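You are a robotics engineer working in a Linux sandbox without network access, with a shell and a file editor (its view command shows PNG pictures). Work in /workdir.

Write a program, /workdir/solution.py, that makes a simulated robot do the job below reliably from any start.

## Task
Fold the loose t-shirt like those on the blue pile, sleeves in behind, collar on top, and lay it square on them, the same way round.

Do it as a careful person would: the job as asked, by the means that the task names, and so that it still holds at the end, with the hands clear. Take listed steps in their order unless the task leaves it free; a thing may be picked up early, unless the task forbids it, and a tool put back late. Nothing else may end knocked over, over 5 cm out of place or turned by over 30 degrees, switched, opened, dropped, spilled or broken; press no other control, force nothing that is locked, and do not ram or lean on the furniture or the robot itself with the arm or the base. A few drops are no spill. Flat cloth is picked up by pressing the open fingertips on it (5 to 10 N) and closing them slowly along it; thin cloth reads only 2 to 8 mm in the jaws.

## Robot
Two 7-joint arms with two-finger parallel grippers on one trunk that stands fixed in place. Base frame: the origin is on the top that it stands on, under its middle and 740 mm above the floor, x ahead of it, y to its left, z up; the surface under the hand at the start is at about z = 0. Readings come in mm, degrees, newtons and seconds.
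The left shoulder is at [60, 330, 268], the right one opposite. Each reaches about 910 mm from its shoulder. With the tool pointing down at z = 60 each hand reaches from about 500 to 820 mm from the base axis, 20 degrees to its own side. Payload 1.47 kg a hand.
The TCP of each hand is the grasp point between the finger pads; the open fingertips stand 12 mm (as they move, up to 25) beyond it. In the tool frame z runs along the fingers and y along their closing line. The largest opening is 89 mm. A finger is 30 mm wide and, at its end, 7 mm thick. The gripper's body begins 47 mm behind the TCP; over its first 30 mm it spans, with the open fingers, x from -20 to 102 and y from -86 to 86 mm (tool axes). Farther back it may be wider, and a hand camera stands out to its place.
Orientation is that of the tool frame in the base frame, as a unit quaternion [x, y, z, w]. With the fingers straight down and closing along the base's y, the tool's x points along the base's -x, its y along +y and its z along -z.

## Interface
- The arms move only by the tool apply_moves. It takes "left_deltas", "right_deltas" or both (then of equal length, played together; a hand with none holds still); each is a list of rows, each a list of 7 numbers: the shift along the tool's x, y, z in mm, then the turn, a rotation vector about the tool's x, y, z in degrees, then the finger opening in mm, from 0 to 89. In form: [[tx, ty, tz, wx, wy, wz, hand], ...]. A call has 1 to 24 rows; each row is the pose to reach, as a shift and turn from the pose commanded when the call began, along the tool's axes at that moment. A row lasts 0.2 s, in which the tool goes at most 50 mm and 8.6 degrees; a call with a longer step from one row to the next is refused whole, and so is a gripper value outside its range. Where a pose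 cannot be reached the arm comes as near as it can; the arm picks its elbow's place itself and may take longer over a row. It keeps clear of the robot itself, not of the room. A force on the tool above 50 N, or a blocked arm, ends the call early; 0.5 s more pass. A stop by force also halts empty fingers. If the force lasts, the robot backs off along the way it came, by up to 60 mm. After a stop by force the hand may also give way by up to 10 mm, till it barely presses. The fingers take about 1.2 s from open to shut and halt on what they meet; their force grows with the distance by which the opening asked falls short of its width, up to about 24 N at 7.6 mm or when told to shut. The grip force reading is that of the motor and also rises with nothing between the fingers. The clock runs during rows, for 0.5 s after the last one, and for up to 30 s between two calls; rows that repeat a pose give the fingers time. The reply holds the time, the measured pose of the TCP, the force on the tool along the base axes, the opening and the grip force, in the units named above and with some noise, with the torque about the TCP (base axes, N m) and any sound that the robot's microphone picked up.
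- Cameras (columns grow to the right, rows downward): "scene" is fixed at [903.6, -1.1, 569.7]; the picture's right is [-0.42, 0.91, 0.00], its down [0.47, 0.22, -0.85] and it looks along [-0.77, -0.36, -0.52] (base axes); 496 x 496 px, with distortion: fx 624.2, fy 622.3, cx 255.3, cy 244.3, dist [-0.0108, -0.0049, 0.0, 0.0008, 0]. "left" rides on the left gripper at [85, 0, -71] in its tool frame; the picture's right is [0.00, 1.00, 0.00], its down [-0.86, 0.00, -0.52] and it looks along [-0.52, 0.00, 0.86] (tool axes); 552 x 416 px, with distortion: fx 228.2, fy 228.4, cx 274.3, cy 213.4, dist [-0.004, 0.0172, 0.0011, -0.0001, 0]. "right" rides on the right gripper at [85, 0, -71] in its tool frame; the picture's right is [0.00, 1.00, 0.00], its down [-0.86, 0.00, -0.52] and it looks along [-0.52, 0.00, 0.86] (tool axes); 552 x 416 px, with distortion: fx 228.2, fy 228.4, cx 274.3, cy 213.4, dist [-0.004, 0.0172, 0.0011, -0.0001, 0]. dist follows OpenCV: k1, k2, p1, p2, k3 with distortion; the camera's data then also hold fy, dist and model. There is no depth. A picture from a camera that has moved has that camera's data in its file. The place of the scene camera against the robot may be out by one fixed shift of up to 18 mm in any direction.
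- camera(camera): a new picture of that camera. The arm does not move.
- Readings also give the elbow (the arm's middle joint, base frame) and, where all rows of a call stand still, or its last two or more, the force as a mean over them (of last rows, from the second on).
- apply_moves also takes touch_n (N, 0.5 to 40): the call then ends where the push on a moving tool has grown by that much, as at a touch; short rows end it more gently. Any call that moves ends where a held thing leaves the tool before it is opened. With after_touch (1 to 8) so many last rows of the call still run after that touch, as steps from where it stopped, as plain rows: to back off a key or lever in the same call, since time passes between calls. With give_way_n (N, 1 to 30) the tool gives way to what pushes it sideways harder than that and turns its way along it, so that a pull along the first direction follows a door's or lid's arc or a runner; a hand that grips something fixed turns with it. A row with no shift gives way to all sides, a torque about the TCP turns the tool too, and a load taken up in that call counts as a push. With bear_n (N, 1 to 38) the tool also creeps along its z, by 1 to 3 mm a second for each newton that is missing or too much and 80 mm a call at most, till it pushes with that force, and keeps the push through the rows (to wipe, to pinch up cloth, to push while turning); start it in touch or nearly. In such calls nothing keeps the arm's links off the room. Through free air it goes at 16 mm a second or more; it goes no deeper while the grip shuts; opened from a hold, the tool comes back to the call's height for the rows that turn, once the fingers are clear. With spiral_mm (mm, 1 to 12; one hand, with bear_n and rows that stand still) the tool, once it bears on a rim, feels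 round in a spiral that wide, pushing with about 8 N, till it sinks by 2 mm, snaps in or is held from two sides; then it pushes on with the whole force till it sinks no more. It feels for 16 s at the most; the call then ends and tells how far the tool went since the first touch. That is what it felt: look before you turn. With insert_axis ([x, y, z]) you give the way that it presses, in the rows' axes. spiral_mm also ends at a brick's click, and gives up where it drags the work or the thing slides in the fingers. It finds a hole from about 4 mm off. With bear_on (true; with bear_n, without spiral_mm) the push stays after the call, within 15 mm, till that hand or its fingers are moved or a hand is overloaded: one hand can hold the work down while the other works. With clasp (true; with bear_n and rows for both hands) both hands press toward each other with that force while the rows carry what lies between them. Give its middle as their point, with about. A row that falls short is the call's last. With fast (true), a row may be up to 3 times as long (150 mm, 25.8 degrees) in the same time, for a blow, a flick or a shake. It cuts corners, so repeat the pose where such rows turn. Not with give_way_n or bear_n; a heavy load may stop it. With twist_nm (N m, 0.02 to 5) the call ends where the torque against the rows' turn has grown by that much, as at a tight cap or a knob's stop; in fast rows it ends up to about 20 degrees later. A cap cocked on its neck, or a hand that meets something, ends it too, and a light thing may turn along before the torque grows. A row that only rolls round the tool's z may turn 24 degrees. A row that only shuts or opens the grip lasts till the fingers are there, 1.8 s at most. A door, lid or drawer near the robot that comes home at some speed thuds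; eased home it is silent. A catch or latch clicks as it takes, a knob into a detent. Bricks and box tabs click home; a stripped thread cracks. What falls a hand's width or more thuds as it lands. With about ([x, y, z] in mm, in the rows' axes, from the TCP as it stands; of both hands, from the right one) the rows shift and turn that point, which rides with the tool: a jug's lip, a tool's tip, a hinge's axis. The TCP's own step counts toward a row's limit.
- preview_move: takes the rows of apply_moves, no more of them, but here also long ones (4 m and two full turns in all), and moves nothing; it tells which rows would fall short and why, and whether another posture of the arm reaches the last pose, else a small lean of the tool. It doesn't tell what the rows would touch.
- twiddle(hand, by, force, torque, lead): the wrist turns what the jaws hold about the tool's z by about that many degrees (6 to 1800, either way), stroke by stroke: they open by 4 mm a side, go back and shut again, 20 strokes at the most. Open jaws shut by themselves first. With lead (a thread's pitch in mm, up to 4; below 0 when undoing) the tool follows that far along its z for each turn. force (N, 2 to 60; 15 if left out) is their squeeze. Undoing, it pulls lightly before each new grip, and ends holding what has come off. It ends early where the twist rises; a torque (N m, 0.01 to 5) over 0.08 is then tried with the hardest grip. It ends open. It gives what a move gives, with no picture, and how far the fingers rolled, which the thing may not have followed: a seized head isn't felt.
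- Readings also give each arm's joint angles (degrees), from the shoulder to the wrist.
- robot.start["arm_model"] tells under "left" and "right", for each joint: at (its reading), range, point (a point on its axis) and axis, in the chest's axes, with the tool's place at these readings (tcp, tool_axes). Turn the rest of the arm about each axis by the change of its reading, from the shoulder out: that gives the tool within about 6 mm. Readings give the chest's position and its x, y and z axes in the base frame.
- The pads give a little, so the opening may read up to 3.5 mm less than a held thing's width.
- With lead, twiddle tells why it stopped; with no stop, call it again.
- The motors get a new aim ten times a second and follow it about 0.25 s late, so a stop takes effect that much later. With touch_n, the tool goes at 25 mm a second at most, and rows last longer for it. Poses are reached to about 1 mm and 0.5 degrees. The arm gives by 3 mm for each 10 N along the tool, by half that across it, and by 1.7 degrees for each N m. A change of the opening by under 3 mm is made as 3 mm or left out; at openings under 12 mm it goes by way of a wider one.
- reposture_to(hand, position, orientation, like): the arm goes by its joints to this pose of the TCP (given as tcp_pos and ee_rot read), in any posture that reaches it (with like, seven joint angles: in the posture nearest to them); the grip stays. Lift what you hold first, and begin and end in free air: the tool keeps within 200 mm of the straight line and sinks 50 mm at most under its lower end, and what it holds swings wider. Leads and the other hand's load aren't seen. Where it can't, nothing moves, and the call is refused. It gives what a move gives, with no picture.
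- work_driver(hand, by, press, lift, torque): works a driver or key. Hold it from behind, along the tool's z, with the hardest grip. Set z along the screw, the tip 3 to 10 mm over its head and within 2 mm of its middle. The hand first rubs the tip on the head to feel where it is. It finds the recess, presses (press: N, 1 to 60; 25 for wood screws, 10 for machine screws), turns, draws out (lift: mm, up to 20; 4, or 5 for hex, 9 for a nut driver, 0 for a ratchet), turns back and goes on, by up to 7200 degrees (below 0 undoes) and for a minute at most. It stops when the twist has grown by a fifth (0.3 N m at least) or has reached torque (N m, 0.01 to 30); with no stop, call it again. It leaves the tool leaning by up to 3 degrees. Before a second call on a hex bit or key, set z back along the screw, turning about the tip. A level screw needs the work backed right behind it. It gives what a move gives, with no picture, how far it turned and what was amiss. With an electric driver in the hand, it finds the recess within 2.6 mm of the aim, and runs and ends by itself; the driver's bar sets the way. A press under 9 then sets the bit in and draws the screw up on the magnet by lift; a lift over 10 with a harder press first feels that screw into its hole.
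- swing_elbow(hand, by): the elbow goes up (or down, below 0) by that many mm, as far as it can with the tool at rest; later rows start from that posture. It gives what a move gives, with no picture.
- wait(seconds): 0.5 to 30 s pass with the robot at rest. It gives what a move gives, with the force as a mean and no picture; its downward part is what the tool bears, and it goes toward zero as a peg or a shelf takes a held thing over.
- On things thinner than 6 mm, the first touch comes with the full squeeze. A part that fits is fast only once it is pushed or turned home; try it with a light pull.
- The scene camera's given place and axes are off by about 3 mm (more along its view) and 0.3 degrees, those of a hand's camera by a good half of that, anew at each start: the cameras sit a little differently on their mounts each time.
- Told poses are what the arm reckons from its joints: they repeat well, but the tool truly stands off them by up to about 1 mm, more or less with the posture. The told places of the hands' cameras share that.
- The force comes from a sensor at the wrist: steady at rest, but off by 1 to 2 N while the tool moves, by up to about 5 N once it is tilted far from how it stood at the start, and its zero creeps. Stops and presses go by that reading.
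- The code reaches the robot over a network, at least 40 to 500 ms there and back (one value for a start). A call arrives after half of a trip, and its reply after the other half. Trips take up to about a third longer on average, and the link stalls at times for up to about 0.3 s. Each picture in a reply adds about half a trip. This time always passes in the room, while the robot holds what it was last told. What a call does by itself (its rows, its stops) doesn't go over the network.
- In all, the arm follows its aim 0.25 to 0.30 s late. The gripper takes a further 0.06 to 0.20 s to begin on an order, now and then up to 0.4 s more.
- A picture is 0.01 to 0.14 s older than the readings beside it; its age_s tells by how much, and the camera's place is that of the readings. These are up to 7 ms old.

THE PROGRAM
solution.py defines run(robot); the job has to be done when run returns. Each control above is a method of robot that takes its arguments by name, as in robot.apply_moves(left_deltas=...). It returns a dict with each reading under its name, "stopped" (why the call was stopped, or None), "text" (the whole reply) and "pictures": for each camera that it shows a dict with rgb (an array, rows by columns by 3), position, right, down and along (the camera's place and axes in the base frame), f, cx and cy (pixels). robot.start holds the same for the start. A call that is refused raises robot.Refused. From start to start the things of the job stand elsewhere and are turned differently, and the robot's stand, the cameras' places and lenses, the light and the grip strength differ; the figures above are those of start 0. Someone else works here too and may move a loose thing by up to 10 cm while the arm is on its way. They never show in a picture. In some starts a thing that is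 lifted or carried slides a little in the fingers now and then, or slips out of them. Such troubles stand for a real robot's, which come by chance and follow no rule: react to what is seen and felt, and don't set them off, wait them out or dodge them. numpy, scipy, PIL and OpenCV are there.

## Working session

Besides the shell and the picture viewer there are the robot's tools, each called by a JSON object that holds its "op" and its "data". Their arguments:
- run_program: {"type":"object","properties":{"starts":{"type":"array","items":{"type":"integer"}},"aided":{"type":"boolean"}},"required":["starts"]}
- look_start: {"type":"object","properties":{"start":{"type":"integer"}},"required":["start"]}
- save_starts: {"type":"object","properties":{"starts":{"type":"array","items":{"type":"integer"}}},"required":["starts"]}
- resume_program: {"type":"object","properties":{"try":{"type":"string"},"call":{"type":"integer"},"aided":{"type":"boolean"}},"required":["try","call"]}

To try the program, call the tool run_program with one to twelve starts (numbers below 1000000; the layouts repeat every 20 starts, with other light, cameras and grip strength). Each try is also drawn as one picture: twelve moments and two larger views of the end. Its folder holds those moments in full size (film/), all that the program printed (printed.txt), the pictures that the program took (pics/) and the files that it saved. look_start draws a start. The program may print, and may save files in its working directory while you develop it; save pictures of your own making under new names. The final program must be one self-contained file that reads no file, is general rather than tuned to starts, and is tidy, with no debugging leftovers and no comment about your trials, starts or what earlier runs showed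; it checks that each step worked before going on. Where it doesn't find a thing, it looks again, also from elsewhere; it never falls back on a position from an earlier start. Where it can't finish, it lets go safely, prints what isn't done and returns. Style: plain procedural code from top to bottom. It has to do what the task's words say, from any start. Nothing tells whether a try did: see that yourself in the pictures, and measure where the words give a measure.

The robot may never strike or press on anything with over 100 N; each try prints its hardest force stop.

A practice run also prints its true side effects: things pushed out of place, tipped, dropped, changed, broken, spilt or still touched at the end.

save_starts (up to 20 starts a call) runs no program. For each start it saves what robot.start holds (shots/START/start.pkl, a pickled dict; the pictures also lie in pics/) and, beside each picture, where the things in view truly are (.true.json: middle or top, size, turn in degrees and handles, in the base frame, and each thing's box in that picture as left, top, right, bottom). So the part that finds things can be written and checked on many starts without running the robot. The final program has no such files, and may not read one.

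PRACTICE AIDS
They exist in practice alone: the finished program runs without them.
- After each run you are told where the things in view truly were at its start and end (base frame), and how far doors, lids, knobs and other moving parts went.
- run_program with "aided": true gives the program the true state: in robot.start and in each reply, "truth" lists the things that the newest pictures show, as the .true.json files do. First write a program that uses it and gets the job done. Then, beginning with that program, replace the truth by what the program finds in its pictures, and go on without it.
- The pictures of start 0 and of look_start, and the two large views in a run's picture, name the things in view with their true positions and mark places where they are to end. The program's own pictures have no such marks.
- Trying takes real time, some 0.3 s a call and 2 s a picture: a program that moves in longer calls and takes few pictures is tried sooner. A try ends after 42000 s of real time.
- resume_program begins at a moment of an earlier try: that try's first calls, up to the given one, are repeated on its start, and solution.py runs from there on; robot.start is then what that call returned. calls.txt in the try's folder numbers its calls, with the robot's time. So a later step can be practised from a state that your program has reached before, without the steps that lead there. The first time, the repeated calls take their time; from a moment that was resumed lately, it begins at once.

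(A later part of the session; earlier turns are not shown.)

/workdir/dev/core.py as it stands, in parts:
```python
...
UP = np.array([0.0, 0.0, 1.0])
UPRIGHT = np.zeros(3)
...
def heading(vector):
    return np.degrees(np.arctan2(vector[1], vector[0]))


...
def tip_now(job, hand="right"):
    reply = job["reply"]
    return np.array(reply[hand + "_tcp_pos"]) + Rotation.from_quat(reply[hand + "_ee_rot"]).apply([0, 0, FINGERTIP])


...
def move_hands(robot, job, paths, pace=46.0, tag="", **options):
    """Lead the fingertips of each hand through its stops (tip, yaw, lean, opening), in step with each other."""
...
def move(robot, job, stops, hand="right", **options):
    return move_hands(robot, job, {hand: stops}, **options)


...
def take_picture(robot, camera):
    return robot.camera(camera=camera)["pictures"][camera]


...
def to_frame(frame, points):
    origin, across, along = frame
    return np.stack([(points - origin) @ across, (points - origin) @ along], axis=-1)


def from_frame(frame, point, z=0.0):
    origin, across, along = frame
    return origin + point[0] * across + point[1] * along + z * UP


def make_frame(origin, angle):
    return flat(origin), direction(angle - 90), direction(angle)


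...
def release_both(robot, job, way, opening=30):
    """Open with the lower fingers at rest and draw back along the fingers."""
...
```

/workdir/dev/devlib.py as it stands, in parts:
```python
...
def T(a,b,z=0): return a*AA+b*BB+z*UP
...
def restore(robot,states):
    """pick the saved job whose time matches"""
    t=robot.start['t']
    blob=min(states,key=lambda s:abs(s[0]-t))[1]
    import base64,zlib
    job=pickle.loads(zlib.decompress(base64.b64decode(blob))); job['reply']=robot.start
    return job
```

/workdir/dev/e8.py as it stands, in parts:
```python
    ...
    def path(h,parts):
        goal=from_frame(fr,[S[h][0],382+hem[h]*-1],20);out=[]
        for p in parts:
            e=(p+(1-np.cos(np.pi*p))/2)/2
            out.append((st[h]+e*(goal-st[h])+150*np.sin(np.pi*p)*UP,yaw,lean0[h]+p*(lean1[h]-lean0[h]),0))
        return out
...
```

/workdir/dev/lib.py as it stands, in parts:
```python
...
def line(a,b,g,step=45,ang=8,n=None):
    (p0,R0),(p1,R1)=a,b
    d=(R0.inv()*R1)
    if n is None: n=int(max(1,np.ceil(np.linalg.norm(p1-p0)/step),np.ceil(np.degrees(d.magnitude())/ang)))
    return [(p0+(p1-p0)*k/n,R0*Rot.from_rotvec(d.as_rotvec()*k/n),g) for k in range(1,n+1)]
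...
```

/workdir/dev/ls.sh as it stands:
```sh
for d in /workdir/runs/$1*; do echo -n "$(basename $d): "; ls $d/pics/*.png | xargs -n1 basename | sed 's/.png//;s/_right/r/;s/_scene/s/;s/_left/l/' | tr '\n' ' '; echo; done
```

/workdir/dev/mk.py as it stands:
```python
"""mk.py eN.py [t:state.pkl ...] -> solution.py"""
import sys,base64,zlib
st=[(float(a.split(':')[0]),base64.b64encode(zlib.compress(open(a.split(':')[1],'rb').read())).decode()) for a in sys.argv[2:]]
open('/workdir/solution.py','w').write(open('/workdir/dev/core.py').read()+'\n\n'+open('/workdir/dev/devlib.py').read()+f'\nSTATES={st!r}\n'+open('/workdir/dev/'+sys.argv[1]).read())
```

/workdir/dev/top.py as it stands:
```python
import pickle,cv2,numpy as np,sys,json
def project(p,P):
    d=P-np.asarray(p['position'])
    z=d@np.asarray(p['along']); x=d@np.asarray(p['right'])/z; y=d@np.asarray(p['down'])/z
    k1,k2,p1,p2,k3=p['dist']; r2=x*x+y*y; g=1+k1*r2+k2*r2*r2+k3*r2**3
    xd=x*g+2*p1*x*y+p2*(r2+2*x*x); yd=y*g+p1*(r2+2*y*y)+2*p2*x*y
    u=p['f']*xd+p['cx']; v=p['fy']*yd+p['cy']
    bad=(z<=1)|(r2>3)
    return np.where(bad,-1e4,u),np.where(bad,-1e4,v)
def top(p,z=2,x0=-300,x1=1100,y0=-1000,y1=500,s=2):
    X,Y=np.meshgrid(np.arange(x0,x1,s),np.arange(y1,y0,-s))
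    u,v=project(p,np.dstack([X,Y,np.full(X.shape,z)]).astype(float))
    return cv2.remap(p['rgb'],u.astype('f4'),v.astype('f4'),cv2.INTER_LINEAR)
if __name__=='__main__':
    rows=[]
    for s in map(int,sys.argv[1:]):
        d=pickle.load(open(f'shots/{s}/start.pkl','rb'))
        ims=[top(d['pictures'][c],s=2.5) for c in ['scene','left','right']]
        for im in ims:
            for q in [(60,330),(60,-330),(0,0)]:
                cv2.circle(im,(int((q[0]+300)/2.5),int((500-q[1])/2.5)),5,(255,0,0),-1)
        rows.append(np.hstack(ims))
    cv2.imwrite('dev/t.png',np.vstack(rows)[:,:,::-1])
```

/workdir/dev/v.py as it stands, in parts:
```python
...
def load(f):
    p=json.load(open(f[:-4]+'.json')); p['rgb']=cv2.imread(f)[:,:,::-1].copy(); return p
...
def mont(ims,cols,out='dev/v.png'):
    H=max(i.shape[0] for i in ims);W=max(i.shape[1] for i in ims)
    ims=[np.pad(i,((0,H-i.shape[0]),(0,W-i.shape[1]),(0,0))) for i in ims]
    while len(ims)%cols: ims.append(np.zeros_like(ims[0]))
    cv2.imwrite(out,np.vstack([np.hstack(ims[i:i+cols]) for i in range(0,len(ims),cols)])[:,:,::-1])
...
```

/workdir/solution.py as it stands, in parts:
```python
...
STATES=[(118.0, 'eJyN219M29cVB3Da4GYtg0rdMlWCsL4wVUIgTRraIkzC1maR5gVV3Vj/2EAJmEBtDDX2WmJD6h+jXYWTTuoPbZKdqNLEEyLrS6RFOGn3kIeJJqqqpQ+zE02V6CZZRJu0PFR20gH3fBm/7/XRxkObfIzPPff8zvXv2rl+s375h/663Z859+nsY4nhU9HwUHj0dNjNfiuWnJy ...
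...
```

```bash
cd /workdir; cut -c1-200 runs/012_start13/printed.txt; sh dev/ls.sh 012; python3 dev/w.py 012:S1 S2 S3 S4 S5 S-1 pR-1 R-2 cols=4
```

```text
{'right': np.float64(69.47487958101223), 'left': np.float64(-66.15358537346945)} {'right': np.float64(212.62851367406725), 'left': np.float64(223.03477292236002)}
hover    t=125.2 r ab=(579,130,62.7) Fz=0.0 w=40.1 gf=0.1 q=[-12, 3, 12, 142, 18, 27, 30] eb=-146 
  edge offset 2.0
lower    t=126.5 r ab=(578,127,23.8) Fz=0.2 w=40.1 gf=0.0 q=[-12, 9, 12, 144, 19, 20, 28] eb=-129 
touch    t=128.2 r ab=(579,127,5.3) Fz=2.0 w=40.5 gf=0.3 q=[-16, 13, 16, 143, 17, 16, 29] eb=-123 True
pinch    t=131.2 r ab=(580,146,9.2) Fz=7.6 w=9.9 gf=27.2 q=[-14, 14, 15, 140, 15, 18, 32] eb=-117 
room     t=133.1 r ab=(579,146,17.2) Fz=4.6 w=9.2 gf=24.6 q=[-17, 31, 12, 109, 13, 63, 33] eb=-90 
hover    t=135.9 l ab=(442,143,64.0) Fz=0.0 w=40.5 gf=0.1 q=[57, 46, 6, 73, -18, 66, 23] eb=219 
  edge offset 1.5
lower    t=137.9 l ab=(442,140,22.1) Fz=0.4 w=40.5 gf=0.0 q=[57, 50, 6, 74, -18, 61, 25] eb=216 
touch    t=139.8 l ab=(444,140,5.1) Fz=2.2 w=40.5 gf=0.0 q=[57, 52, 6, 73, -19, 60, 25] eb=215 True
pinch    t=142.2 l ab=(445,157,8.9) Fz=5.8 w=8.8 gf=27.6 q=[56, 50, 6, 76, -19, 58, 24] eb=223 
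SAVED held2 t 142.2
lift     t=146.3 l ab=(446,214,270.5) Fz=-0.5 w=7.5 gf=25.6 q=[19, 33, 27, 72, 21, 76, -9] eb=342 
lift     t=146.3 r ab=(581,207,254.9) Fz=-0.8 w=8.5 gf=22.5 q=[8, 58, 7, 22, -10, 136, 55] eb=35 
over     t=150.8 l ab=(121,-54,270.0) Fz=-0.3 w=7.5 gf=25.4 q=[26, -34, 38, 148, 87, 70, -27] eb=202 
over     t=150.8 r ab=(254,-55,270.0) Fz=-1.1 w=8.2 gf=21.2 q=[20, -13, 16, 131, 10, 122, 80] eb=-199 
lay      t=153.4 l ab=(121,-16,190.1) Fz=0.0 w=7.5 gf=26.3 q=[22, -26, 40, 154, 88, 65, -41] eb=208 
lay      t=153.4 r ab=(256,-17,190.1) Fz=-0.6 w=8.2 gf=21.4 q=[20, -1, 17, 132, 9, 107, 81] eb=-142 
lay      t=157.6 l ab=(123,139,59.9) Fz=0.3 w=7.5 gf=25.6 q=[10, -10, 38, 159, 71, 49, -57] eb=244 
lay      t=157.6 r ab=(260,137,59.9) Fz=0.5 w=8.2 gf=21.8 q=[22, 24, 17, 116, 7, 82, 83] eb=-33 
release  t=160.6 l ab=(115,179,131.1) Fz=-0.1 w=29.6 gf=0.1 q=[4, -26, 30, 158, 59, 68, -50] eb=198 
release  t=160.6 r ab=(283,175,128.2) Fz=-0.8 w=29.9 gf=0.2 q=[22, 24, 16, 103, 6, 95, 83] eb=-33 
Laway    t=162.7 l ab=(100,400,299.6) Fz=0.2 w=32.3 gf=0.0 q=[-12, -36, 24, 130, 14, 84, -38] eb=153 
pile     t=165.1 r ab=(214,130,299.4) Fz=-0.1 w=88.7 gf=0.0 q=[32, -34, 30, 130, -4, 80, 89] eb=-309 
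SAVED laid t 165.1
545.2657067775726
012_start13: 099s 103r 107r 111l 116l 117s 119s 120r 121l 123s 124r 125l 127s 128r 129l 131s 132r 133l 137r 138s 
```

View /workdir/dev/v.png

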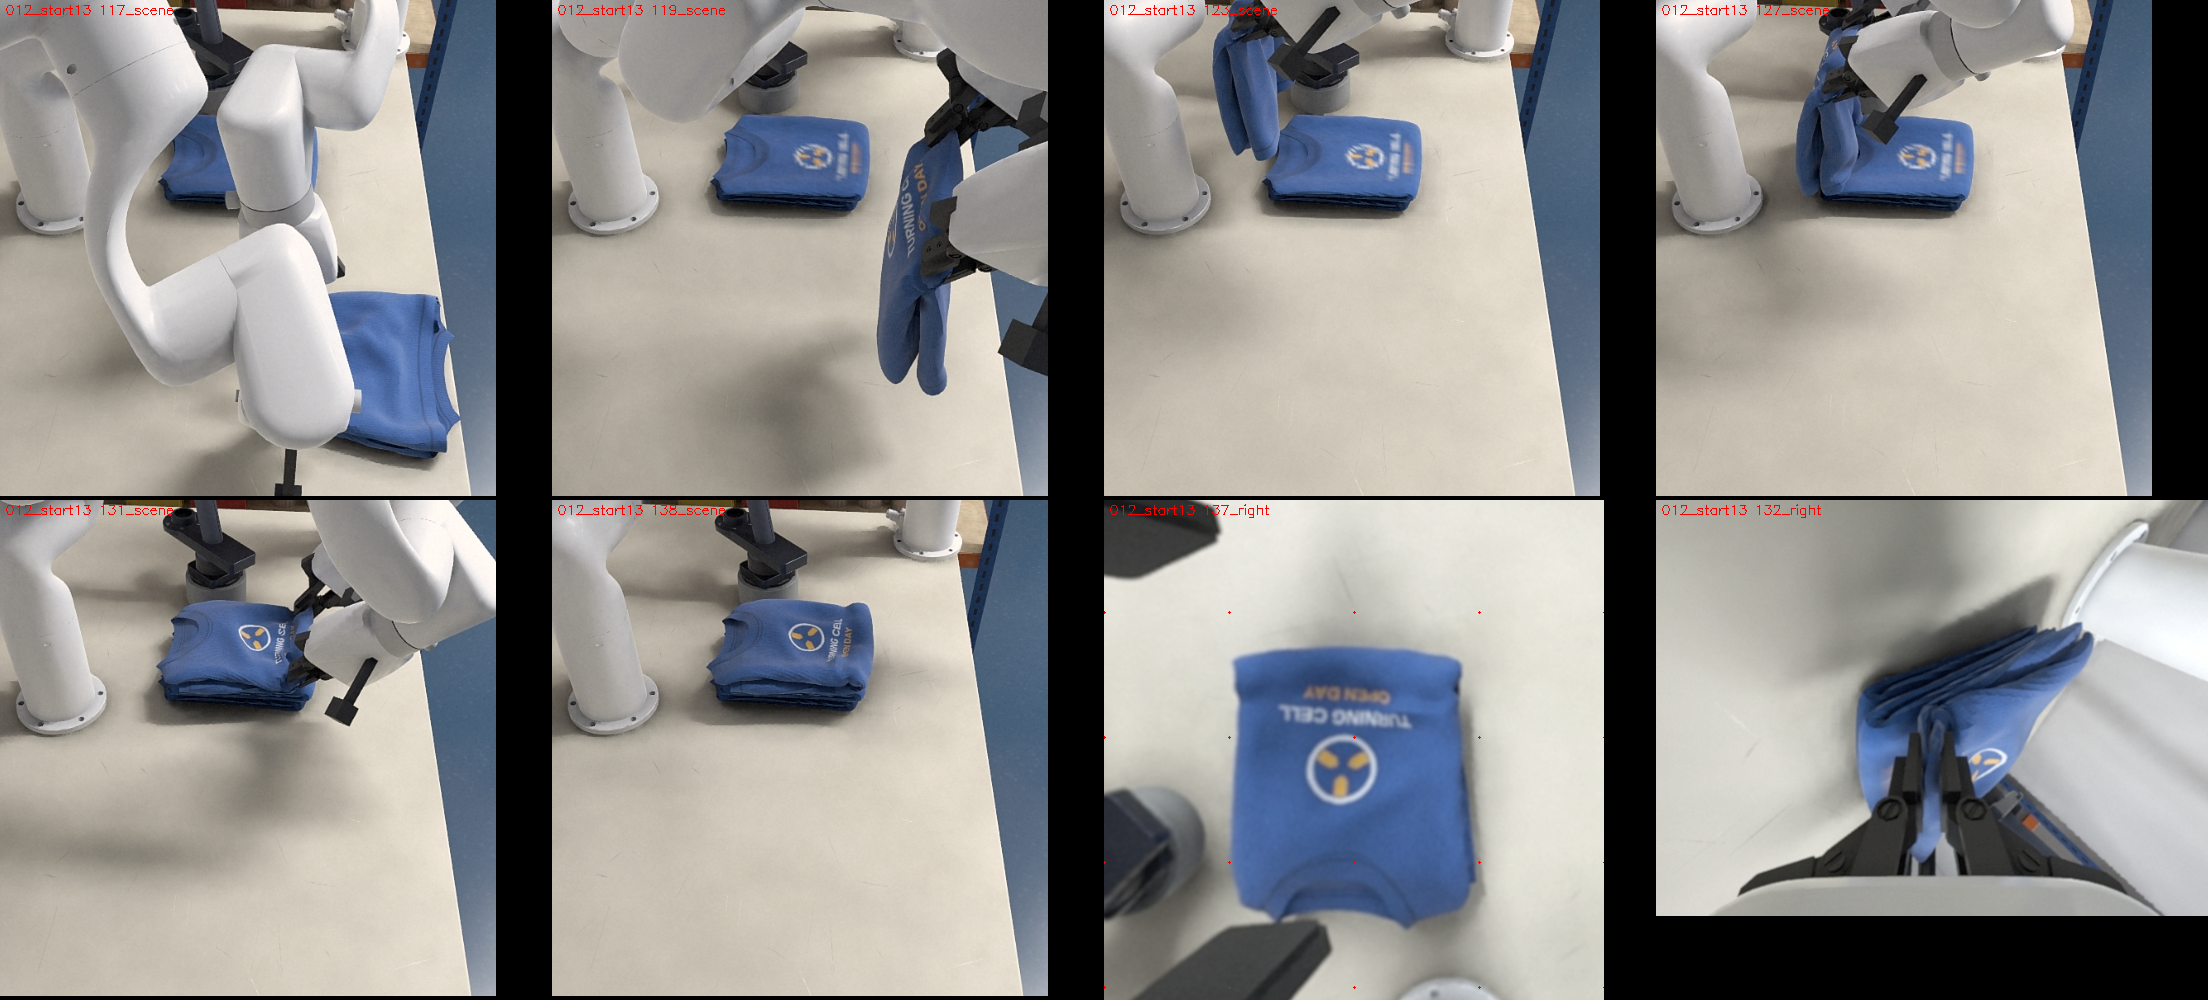

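```bash
cd /workdir; ls runs/012_start13 runs/012_start13/film; python3 - <<'E'
import cv2,numpy as np
a=cv2.imread('runs/012_start13/pics/138_scene.png')[70:250,130:340]
b=cv2.imread('runs/012_start13/pics/137_right.png')[120:300,190:400]
c=cv2.imread('runs/012_start13/pics/132_right.png')[120:300,180:390]
im=np.hstack([cv2.resize(x,None,fx=3,fy=3,interpolation=cv2.INTER_CUBIC) for x in (a,b,c)])
cv2.imwrite('dev/v.png',(255*(im/255.)**0.75).astype('u1'))
E
```

```text
runs/012_start13:
calls.txt
film
film.png
pics
printed.txt
solution.py
state_held2.pkl
state_laid.pkl

runs/012_start13/film:
00_62s.png
01_75s.png
02_81s.png
03_96s.png
04_109s.png
05_119s.png
06_125s.png
07_142s.png
08_146s.png
09_154s.png
10_158s.png
11_166s.png
```

View /workdir/dev/v.png

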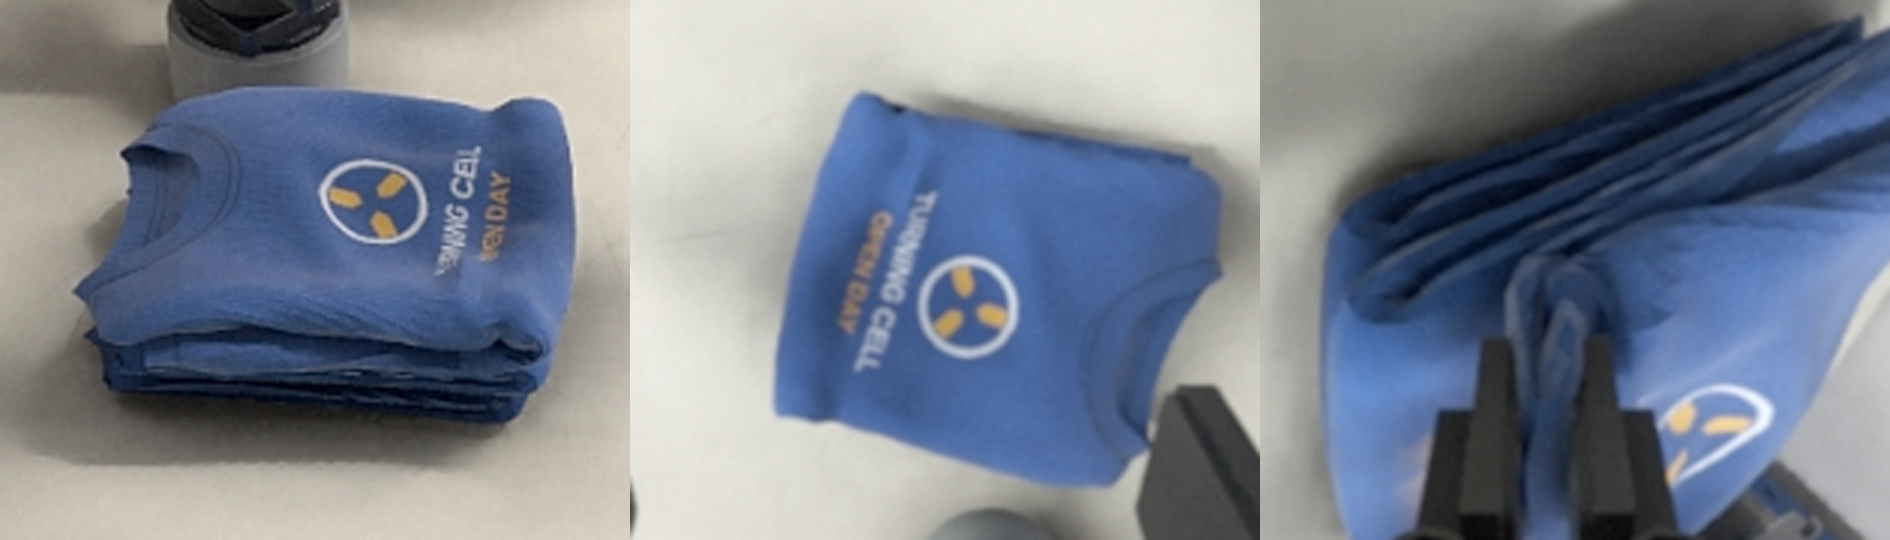

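View /workdir/runs/012_start13/film.png

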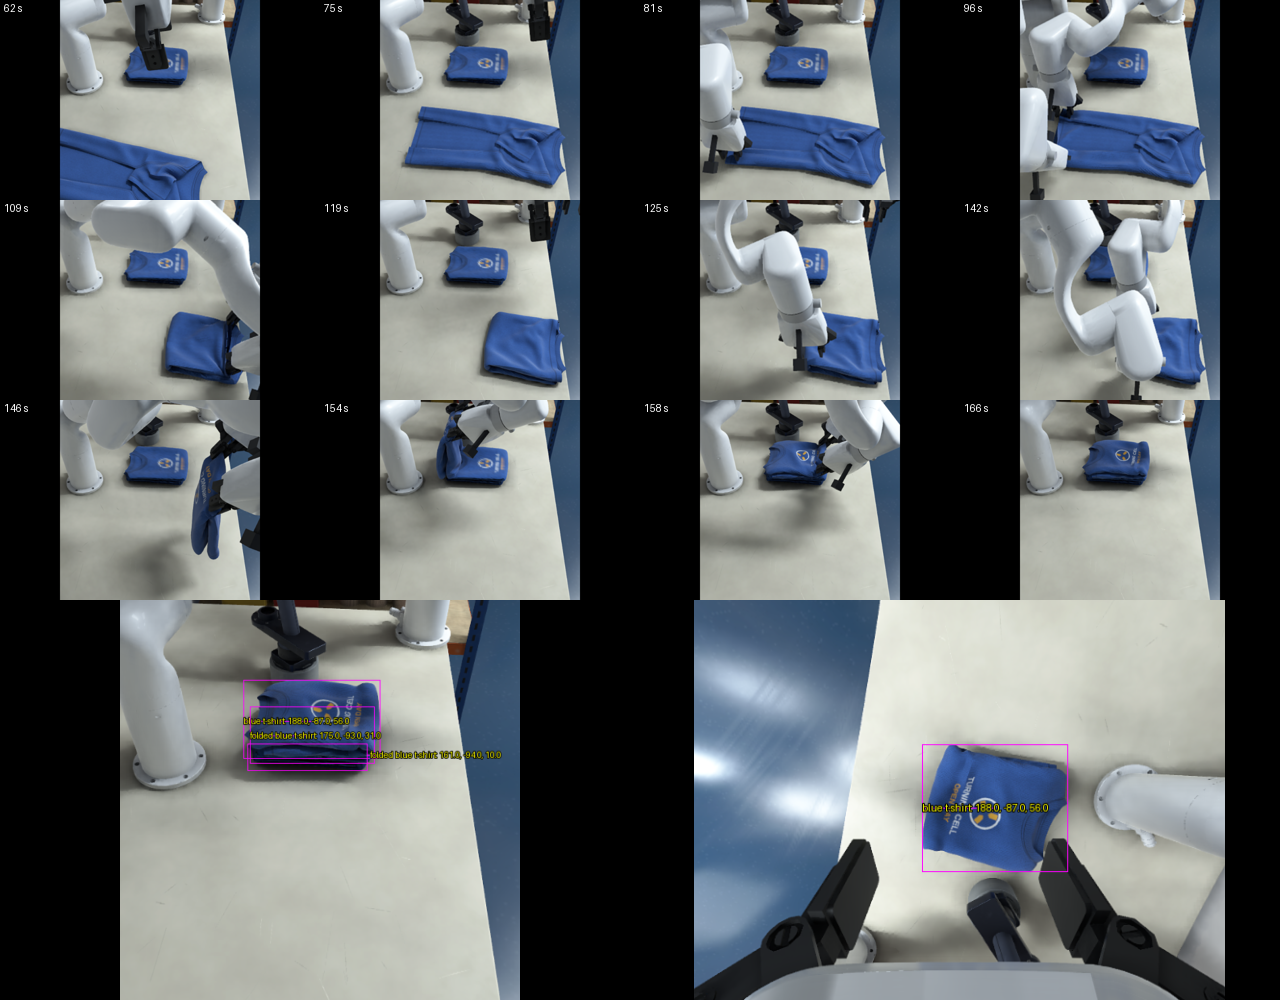

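```bash
cd /workdir && sed -n 78,120p runs/012_start13/calls.txt | tr '\n' ';'; cat >> dev/devlib.py <<'E'
def profile(robot,job,pile,tag=''):
    """side view of the pile from +u, and the true state"""
    o,u,v=pile
    move(robot,job,[(from_frame(pile,[175,20],150),heading(v)+90,-20*u,89),(from_frame(pile,[160,0],68),heading(v)+90,-42*u,89)],tag='side')
    r=robot.camera(camera='right')
    tell(r,pile,tag)
    move(robot,job,[(from_frame(pile,[175,20],150),heading(v)+90,-20*u,89)],tag='side')
def tell(r,pile,tag=''):
    for t in r.get('truth',[]):
        if t['name']=='blue t-shirt':
            f=lambda P:[tuple(int(round(x)) for x in (*to_frame(pile,np.array(p)),p[2])) for p in P]
            print('TRUE',tag,'top',t['top_z'],'c',f([t['centre']]),'corners',f(t['corners']),'own',f(t['own_corners']),'neck',f([t['neck']]),flush=True)
E
cat > dev/e11.py <<'E'
def run(robot):
    t0=time.time()
    job=restore(robot,STATES)
    half=67.8
    side={'left':-1,'right':1};out={'left':6,'right':17}
    def both(fr,y,z,lean):
        o,u,v=fr
        return {h:(from_frame(fr,[side[h]*half,y],z),heading(v)+90,-lean*v-side[h]*out[h]*u,0) for h in side}
    def go(*stops,**k):
        move_hands(robot,job,{h:[s[h] for s in stops] for h in side},**k)
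    p=job['pile'];pile=make_frame(np.array(p['centre']),p['yaw']-90);o,u,v=pile
    go(both(pile,-112,230,58),both(pile,-75,190,58),both(pile,0,130,58),both(pile,50,88,60),both(pile,82,56,60),pace=16,tag='lay')
    take_picture(robot,'right')
    release_both(robot,job,pile[2])
    move(robot,job,[(T(100,400,300),135,UPRIGHT,32)],hand='left',tag='Laway')
    profile(robot,job,pile,'released');take_picture(robot,'scene')
    for x,y in [(0,100),(0,-10)]:
        yaw=heading(v)+180 
        for xx in ([45,-45] if y>0 else [0]):
            move(robot,job,[(from_frame(pile,[xx,y+(0 if y>0 else 10)],100),yaw,-35*v,60)],tag='over')
            move(robot,job,[(from_frame(pile,[xx,y+(0 if y>0 else 10)],35),yaw,-35*v,60)],pace=5,touch_n=8,tag='touch')
            move(robot,job,[(tip_now(job)+55*UP,yaw,-35*v,60)],tag='up')
        profile(robot,job,pile,f'pat{y}');take_picture(robot,'scene')
    print(time.time()-t0)
E
python3 dev/mk.py e11.py 151:runs/012_start13/state_held2.pkl
```

```text
78 118.4 s camera;79 118.9 s camera;80 121.9 s reposture_to;81 125.2 s apply_moves;82 125.3 s camera;83 126.5 s apply_moves;84 128.2 s apply_moves;85 131.2 s apply_moves;86 131.3 s camera;87 133.1 s apply_moves;88 135.9 s apply_moves;89 136.0 s camera;90 137.9 s apply_moves;91 139.8 s apply_moves;92 142.2 s apply_moves;93 142.3 s camera;94 142.5 s camera;95 146.3 s apply_moves;96 146.4 s camera;97 146.6 s camera;98 146.8 s camera;99 150.8 s apply_moves;100 150.9 s camera;101 151.1 s camera;102 151.3 s camera;103 153.4 s apply_moves;104 153.5 s camera;105 153.7 s camera;106 153.9 s camera;107 157.6 s apply_moves;108 157.7 s camera;109 157.9 s camera;110 158.1 s camera;111 160.6 s apply_moves;112 162.7 s apply_moves;113 165.1 s apply_moves;114 165.3 s camera;115 165.4 s camera;
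```

{"op": "resume_program", "data": {"try": "012_start13", "call": 102, "aided": true}}

```text
start 13: the program ran to its end; ended at 198 s after 25 calls; force stops 0; side effects: none; picture: runs/013_start13/film.png
truly, at the start (base frame, mm): blue t-shirt middle [441.0, -434.0, 2.0], its own corners (two of the hem, then the upper outer ends) [[358.0, -707.0, 2.0], [156.0, -441.0, 2.0], [380.0, -164.0, 3.0], [685.0, -565.0, 3.0]], the middle of its top edge [603.0, -311.0, 2.0], 100% lying open; folded blue t-shirt middle [175.0, -93.0, 31.0], turned 134.0 degrees; folded blue t-shirt middle [161.0, -94.0, 10.0], turned 131.0 degrees
truly, at the end (base frame, mm): blue t-shirt middle [187.0, -88.0, 53.0], its own corners (two of the hem, then the upper outer ends) [[165.0, -200.0, 60.0], [72.0, -103.0, 57.0], [191.0, -147.0, 48.0], [129.0, -94.0, 58.0]], the middle of its top edge [98.0, -161.0, 44.0], 29% lying open; folded blue t-shirt middle [174.0, -95.0, 31.0], turned 134.0 degrees; folded blue t-shirt middle [160.0, -95.0, 10.0], turned 131.0 degrees
17 
lay      t=155.0 r ab=(259,140,57.0) Fz=-0.8 w=8.2 gf=19.9 q=[25, 44, 18, 95, 2, 103, 90] eb=39 
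release  t=157.6 l ab=(117,203,108.6) Fz=-0.2 w=29.6 gf=0.0 q=[-2, -1, 20, 152, 58, 74, -68] eb=295 
release  t=157.6 r ab=(281,199,106.8) Fz=-0.8 w=29.9 gf=0.0 q=[26, 51, 19, 73, 1, 118, 92] eb=59 
Laway    t=160.2 l ab=(101,400,299.6) Fz=0.2 w=32.3 gf=0.0 q=[-12, -35, 25, 129, 14, 84, -38] eb=155 
side     t=163.1 r ab=(350,56,68.4) Fz=-0.4 w=88.7 gf=0.0 q=[2, -2, -1, 149, 32, 68, 26] eb=-160 
TRUE released top 84.0 c [(5, 12, 55)] corners [(105, -80, 60), (92, 103, 55), (-89, 101, 59), (-92, -96, 60)] own [(70, -80, 59), (-63, -78, 58), (50, -25, 48), (-31, -33, 60)] neck [(-4, -103, 43)]
side     t=164.6 r ab=(365,75,150.3) Fz=-0.5 w=88.7 gf=0.0 q=[4, -25, 7, 150, 21, 68, 46] eb=-246 
over     t=168.2 r ab=(236,157,100.0) Fz=-0.4 w=59.8 gf=0.0 q=[25, 18, 27, 114, -3, 84, 10] eb=-54 
touch    t=171.8 r ab=(236,159,44.1) Fz=2.3 w=59.8 gf=0.1 q=[26, 25, 25, 116, -6, 76, 11] eb=-27 True
up       t=172.8 r ab=(236,156,98.9) Fz=-0.6 w=59.8 gf=0.1 q=[24, 18, 26, 115, -3, 83, 10] eb=-55 
over     t=173.9 r ab=(146,159,98.9) Fz=-0.6 w=59.8 gf=0.0 q=[32, 22, 30, 111, 0, 83, 20] eb=-35 
touch    t=177.3 r ab=(146,160,43.0) Fz=1.8 w=59.8 gf=0.1 q=[33, 28, 29, 113, -2, 76, 20] eb=-10 True
up       t=178.3 r ab=(146,159,97.5) Fz=-0.8 w=59.8 gf=0.2 q=[32, 22, 30, 111, 0, 83, 20] eb=-37 
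side     t=182.4 r ab=(350,56,68.4) Fz=-0.6 w=88.7 gf=0.0 q=[4, -1, -3, 149, 32, 68, 25] eb=-159 
TRUE pat100 top 82.0 c [(5, 12, 54)] corners [(93, 105, 57), (-87, 105, 51), (-90, -94, 69), (104, -84, 63)] own [(70, -82, 60), (-64, -80, 57), (50, -26, 48), (-31, -34, 60)] neck [(-5, -103, 44)]
side     t=183.8 r ab=(364,75,150.4) Fz=-0.6 w=88.7 gf=0.0 q=[6, -26, 6, 150, 21, 68, 48] eb=-251 
over     t=187.5 r ab=(189,58,100.7) Fz=0.2 w=59.8 gf=0.1 q=[31, 1, 26, 135, 7, 78, 9] eb=-134 
touch    t=190.5 r ab=(190,59,54.5) Fz=4.1 w=59.8 gf=0.4 q=[31, 8, 26, 137, 5, 70, 11] eb=-100 True
up       t=191.6 r ab=(189,58,108.3) Fz=-0.9 w=59.8 gf=0.0 q=[30, 0, 26, 135, 8, 79, 9] eb=-141 
side     t=195.8 r ab=(350,55,68.8) Fz=-0.6 w=88.7 gf=0.2 q=[4, -2, -3, 149, 32, 68, 26] eb=-161 
TRUE pat-10 top 81.0 c [(5, 12, 53)] corners [(92, 106, 57), (-87, 105, 52), (-90, -94, 69), (103, -84, 64)] own [(70, -82, 60), (-64, -81, 57), (50, -26, 48), (-31, -34, 58)] neck [(-5, -103, 44)]
side     t=197.3 r ab=(365,75,150.2) Fz=-0.5 w=88.7 gf=0.1 q=[6, -26, 6, 150, 20, 68, 47] eb=-250 
228.60187363624573
```

```bash
cd /workdir; sh dev/ls.sh 013; python3 dev/w.py 013:R-4 R-3 R-2 R-1 S-3 S-1 cols=3
```

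```text
013_start13: 128l 130r 135r 137s 146r 149s 155r 157s 
```

View /workdir/dev/v.png

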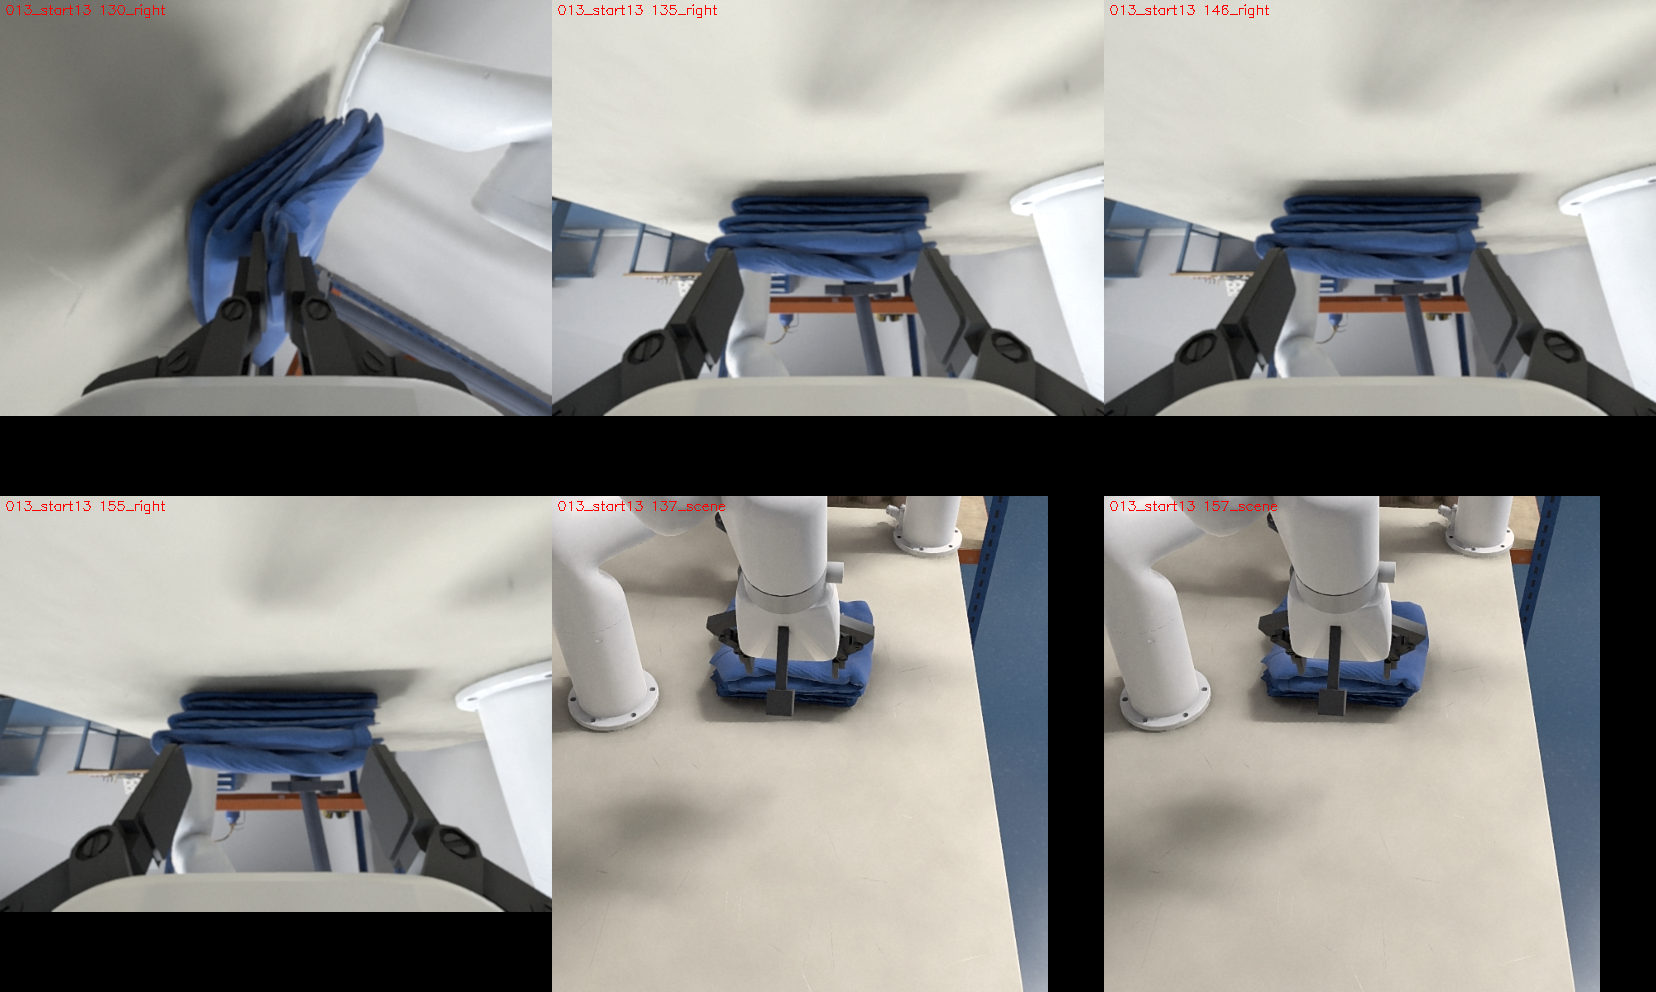

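```bash
cd /workdir; python3 - <<'E'
import cv2,numpy as np,sys
sys.path.insert(0,'dev')
from v import *
from top import project
ims=[]
c=np.array([175.,-93,0]);hd=np.radians(44);v=np.array([np.cos(hd),np.sin(hd),0]);u=np.array([v[1],-v[0],0])
for f in ['135','155']:
    p=load(f'runs/013_start13/pics/{f}_right.png')
    y,z=np.meshgrid(np.arange(-150,150,.25),np.arange(100,-10,-.25))
    P=c+85*u+y[...,None]*v+z[...,None]*np.array([0,0,1.])
    U,V=project(p,P)
    im=cv2.remap(p['rgb'],U.astype('f4'),V.astype('f4'),cv2.INTER_CUBIC)
    im=np.ascontiguousarray((255*(im/255.)**0.65).astype('u1'))
    for zz in (0,21,42,63,84): cv2.line(im,(0,int((100-zz)*4)),(60,int((100-zz)*4)),(255,0,0),1)
    ims.append(im)
mont(ims,1)
E
```

```text
(no output)
```

View /workdir/dev/v.png

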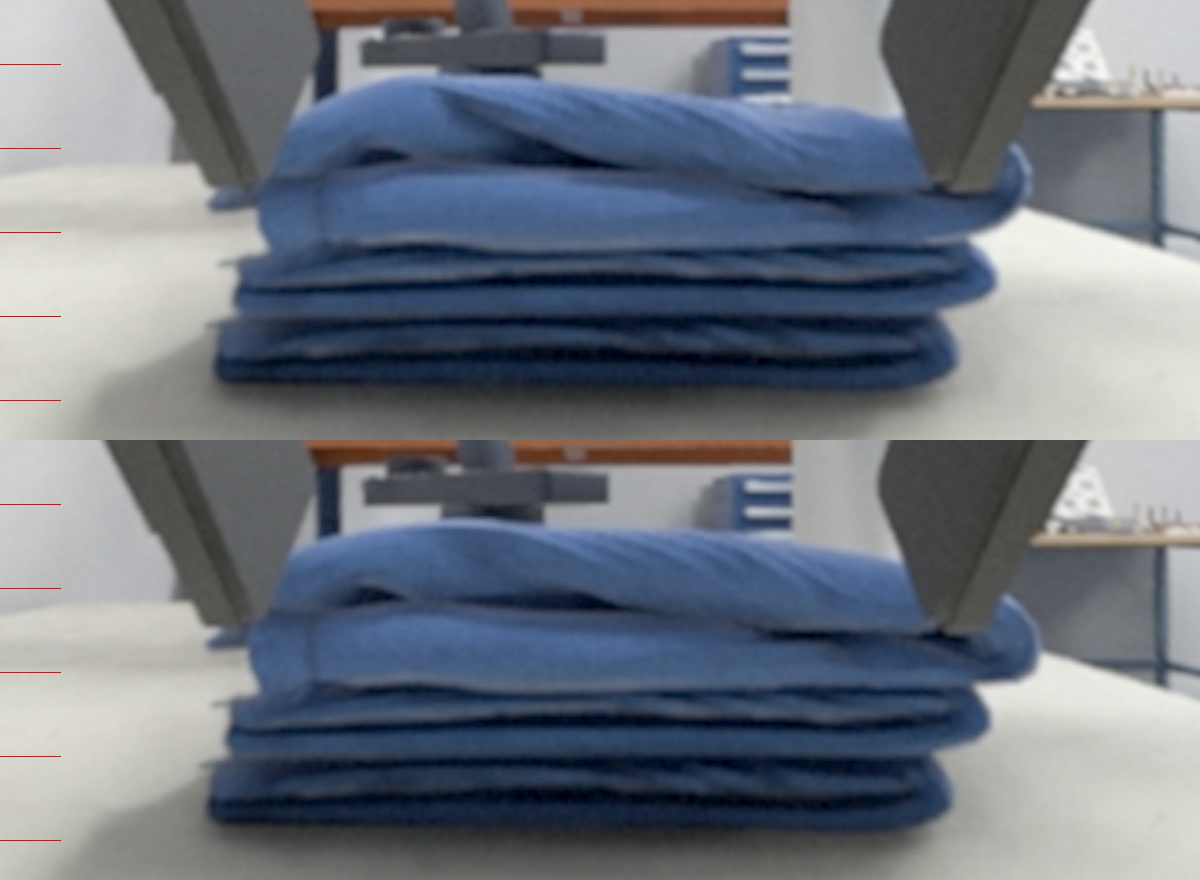

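```bash
cd /workdir && tail -2 runs/013_start13/calls.txt; cat > dev/e12.py <<'E'
def run(robot):
    t0=time.time()
    job=restore(robot,STATES)
    p=job['pile'];pile=make_frame(np.array(p['centre']),p['yaw']-90);o,u,v=pile
    yaw=heading(v)+90
    def pat(x,y,f,op=40):
        move(robot,job,[(from_frame(pile,[x,y],95),yaw,-8*v,op),(from_frame(pile,[x,y],66),yaw,-8*v,op)],tag='over')
        move(robot,job,[(from_frame(pile,[x,y],30),yaw,-8*v,op)],pace=5,touch_n=f,tag='touch')
        move(robot,job,[(tip_now(job)+45*UP,yaw,-8*v,op)],tag='up')
    move(robot,job,[(from_frame(pile,[170,20],150),yaw,-20*u,40)],tag='shut')
    pat(80,-45,6)
    profile(robot,job,pile,'one')
    move(robot,job,[(from_frame(pile,[170,20],150),yaw,-20*u,40)],tag='shut')
    pat(80,-25,12);pat(80,35,12);pat(80,-60,12)
    profile(robot,job,pile,'more')
    print(time.time()-t0)
E
python3 dev/mk.py e12.py 151:runs/012_start13/state_held2.pkl
cat > dev/side.py <<'E'
"""side.py rundir cx cy heading names..: upright side views of the pile"""
import cv2,numpy as np,sys,glob
sys.path.insert(0,'/workdir/dev')
from v import *
from top import project
ims=[]
c=np.array([float(sys.argv[1]),float(sys.argv[2]),0]);hd=np.radians(float(sys.argv[3]));v=np.array([np.cos(hd),np.sin(hd),0]);u=np.array([v[1],-v[0],0])
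for f in sys.argv[4:]:
    p=load(f)
    y,z=np.meshgrid(np.arange(-150,150,.33),np.arange(100,-10,-.33))
    U,V=project(p,c+85*u+y[...,None]*v+z[...,None]*np.array([0,0,1.]))
    im=cv2.remap(p['rgb'],U.astype('f4'),V.astype('f4'),cv2.INTER_CUBIC)
    im=np.ascontiguousarray((255*(im/255.)**0.65).astype('u1'))
    for zz in (0,21,42,63,84): cv2.line(im,(0,int((100-zz)*3)),(60,int((100-zz)*3)),(255,0,0),1)
    ims.append(im)
mont(ims,1)
E
```

```text
126 197.3 s apply_moves
127 197.4 s camera
```

{"op": "resume_program", "data": {"try": "013_start13", "call": 127, "aided": true}}

```text
start 13: the program ran to its end; ended at 225 s after 20 calls; force stops 0; side effects: none; picture: runs/014_start13/film.png
truly, at the start (base frame, mm): blue t-shirt middle [441.0, -434.0, 2.0], its own corners (two of the hem, then the upper outer ends) [[358.0, -707.0, 2.0], [156.0, -441.0, 2.0], [380.0, -164.0, 3.0], [685.0, -565.0, 3.0]], the middle of its top edge [603.0, -311.0, 2.0], 100% lying open; folded blue t-shirt middle [175.0, -93.0, 31.0], turned 134.0 degrees; folded blue t-shirt middle [161.0, -94.0, 10.0], turned 131.0 degrees
truly, at the end (base frame, mm): blue t-shirt middle [189.0, -90.0, 52.0], its own corners (two of the hem, then the upper outer ends) [[174.0, -206.0, 43.0], [73.0, -103.0, 57.0], [191.0, -148.0, 47.0], [130.0, -95.0, 57.0]], the middle of its top edge [101.0, -163.0, 44.0], 29% lying open; folded blue t-shirt middle [174.0, -95.0, 31.0], turned 134.0 degrees; folded blue t-shirt middle [160.0, -95.0, 10.0], turned 131.0 degrees
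shut     t=198.9 r ab=(360,75,150.3) Fz=-0.6 w=40.1 gf=0.1 q=[7, -26, 6, 150, 21, 68, 47] eb=-251 
over     t=200.3 r ab=(269,12,64.9) Fz=0.6 w=40.1 gf=0.1 q=[19, -41, 33, 171, 25, 56, 74] eb=-321 
touch    t=201.9 r ab=(268,13,54.0) Fz=3.6 w=40.5 gf=0.3 q=[19, -38, 34, 172, 26, 52, 74] eb=-310 True
up       t=202.8 r ab=(269,12,97.8) Fz=0.3 w=40.1 gf=0.1 q=[19, -46, 29, 167, 22, 65, 73] eb=-339 
side     t=205.4 r ab=(349,55,68.4) Fz=-0.9 w=88.4 gf=0.1 q=[4, -2, -3, 149, 32, 68, 26] eb=-160 
TRUE one top 76.0 c [(6, 12, 52)] corners [(94, 106, 57), (-87, 105, 52), (-90, -94, 69), (105, -83, 56)] own [(78, -79, 43), (-64, -81, 57), (50, -26, 47), (-31, -34, 57)] neck [(-4, -103, 44)]
side     t=207.6 r ab=(365,75,149.7) Fz=-0.3 w=88.4 gf=0.1 q=[7, -25, 5, 150, 20, 68, 47] eb=-250 
shut     t=209.0 r ab=(360,75,149.6) Fz=-0.6 w=39.4 gf=0.1 q=[7, -26, 6, 151, 21, 68, 47] eb=-253 
over     t=210.5 r ab=(269,31,66.5) Fz=0.0 w=39.4 gf=0.0 q=[17, -34, 33, 167, 23, 54, 75] eb=-292 
touch    t=212.5 r ab=(270,37,49.3) Fz=3.8 w=39.4 gf=0.5 q=[17, -30, 35, 168, 23, 48, 75] eb=-274 True
up       t=213.4 r ab=(270,37,93.2) Fz=-0.1 w=38.8 gf=0.0 q=[17, -38, 31, 164, 21, 60, 75] eb=-308 
over     t=214.7 r ab=(269,91,66.1) Fz=0.0 w=38.8 gf=0.1 q=[10, -19, 37, 156, 16, 49, 79] eb=-220 
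touch    t=216.8 r ab=(270,98,48.7) Fz=3.4 w=39.4 gf=0.5 q=[9, -15, 39, 157, 14, 43, 81] eb=-203 True
up       t=217.6 r ab=(270,97,91.6) Fz=-0.2 w=38.8 gf=0.0 q=[11, -23, 36, 154, 16, 54, 79] eb=-236 
over     t=219.1 r ab=(268,-3,67.3) Fz=-0.5 w=38.8 gf=0.0 q=[22, -45, 31, 173, 25, 60, 74] eb=-341 
touch    t=221.1 r ab=(268,2,48.8) Fz=2.5 w=39.4 gf=0.1 q=[22, -41, 33, 174, 27, 52, 74] eb=-325 True
up       t=222.0 r ab=(268,2,93.5) Fz=-0.2 w=38.8 gf=0.0 q=[21, -48, 29, 170, 23, 65, 74] eb=-351 
side     t=224.0 r ab=(350,55,68.3) Fz=-0.7 w=88.4 gf=0.2 q=[5, -2, -4, 149, 32, 68, 25] eb=-161 
TRUE more top 71.0 c [(8, 12, 52)] corners [(108, -82, 53), (96, 106, 60), (-86, 105, 52), (-88, -94, 68)] own [(81, -79, 43), (-64, -80, 57), (51, -27, 47), (-30, -34, 57)] neck [(-1, -102, 44)]
side     t=225.4 r ab=(364,75,150.2) Fz=-0.5 w=88.4 gf=0.0 q=[8, -26, 4, 150, 20, 68, 48] eb=-251 
151.97581958770752
```

```bash
cd /workdir; python3 dev/side.py 175 -93 44 runs/013_start13/pics/155_right.png $(ls runs/014_start13/pics/*_right.png)
```

```text
(no output)
```

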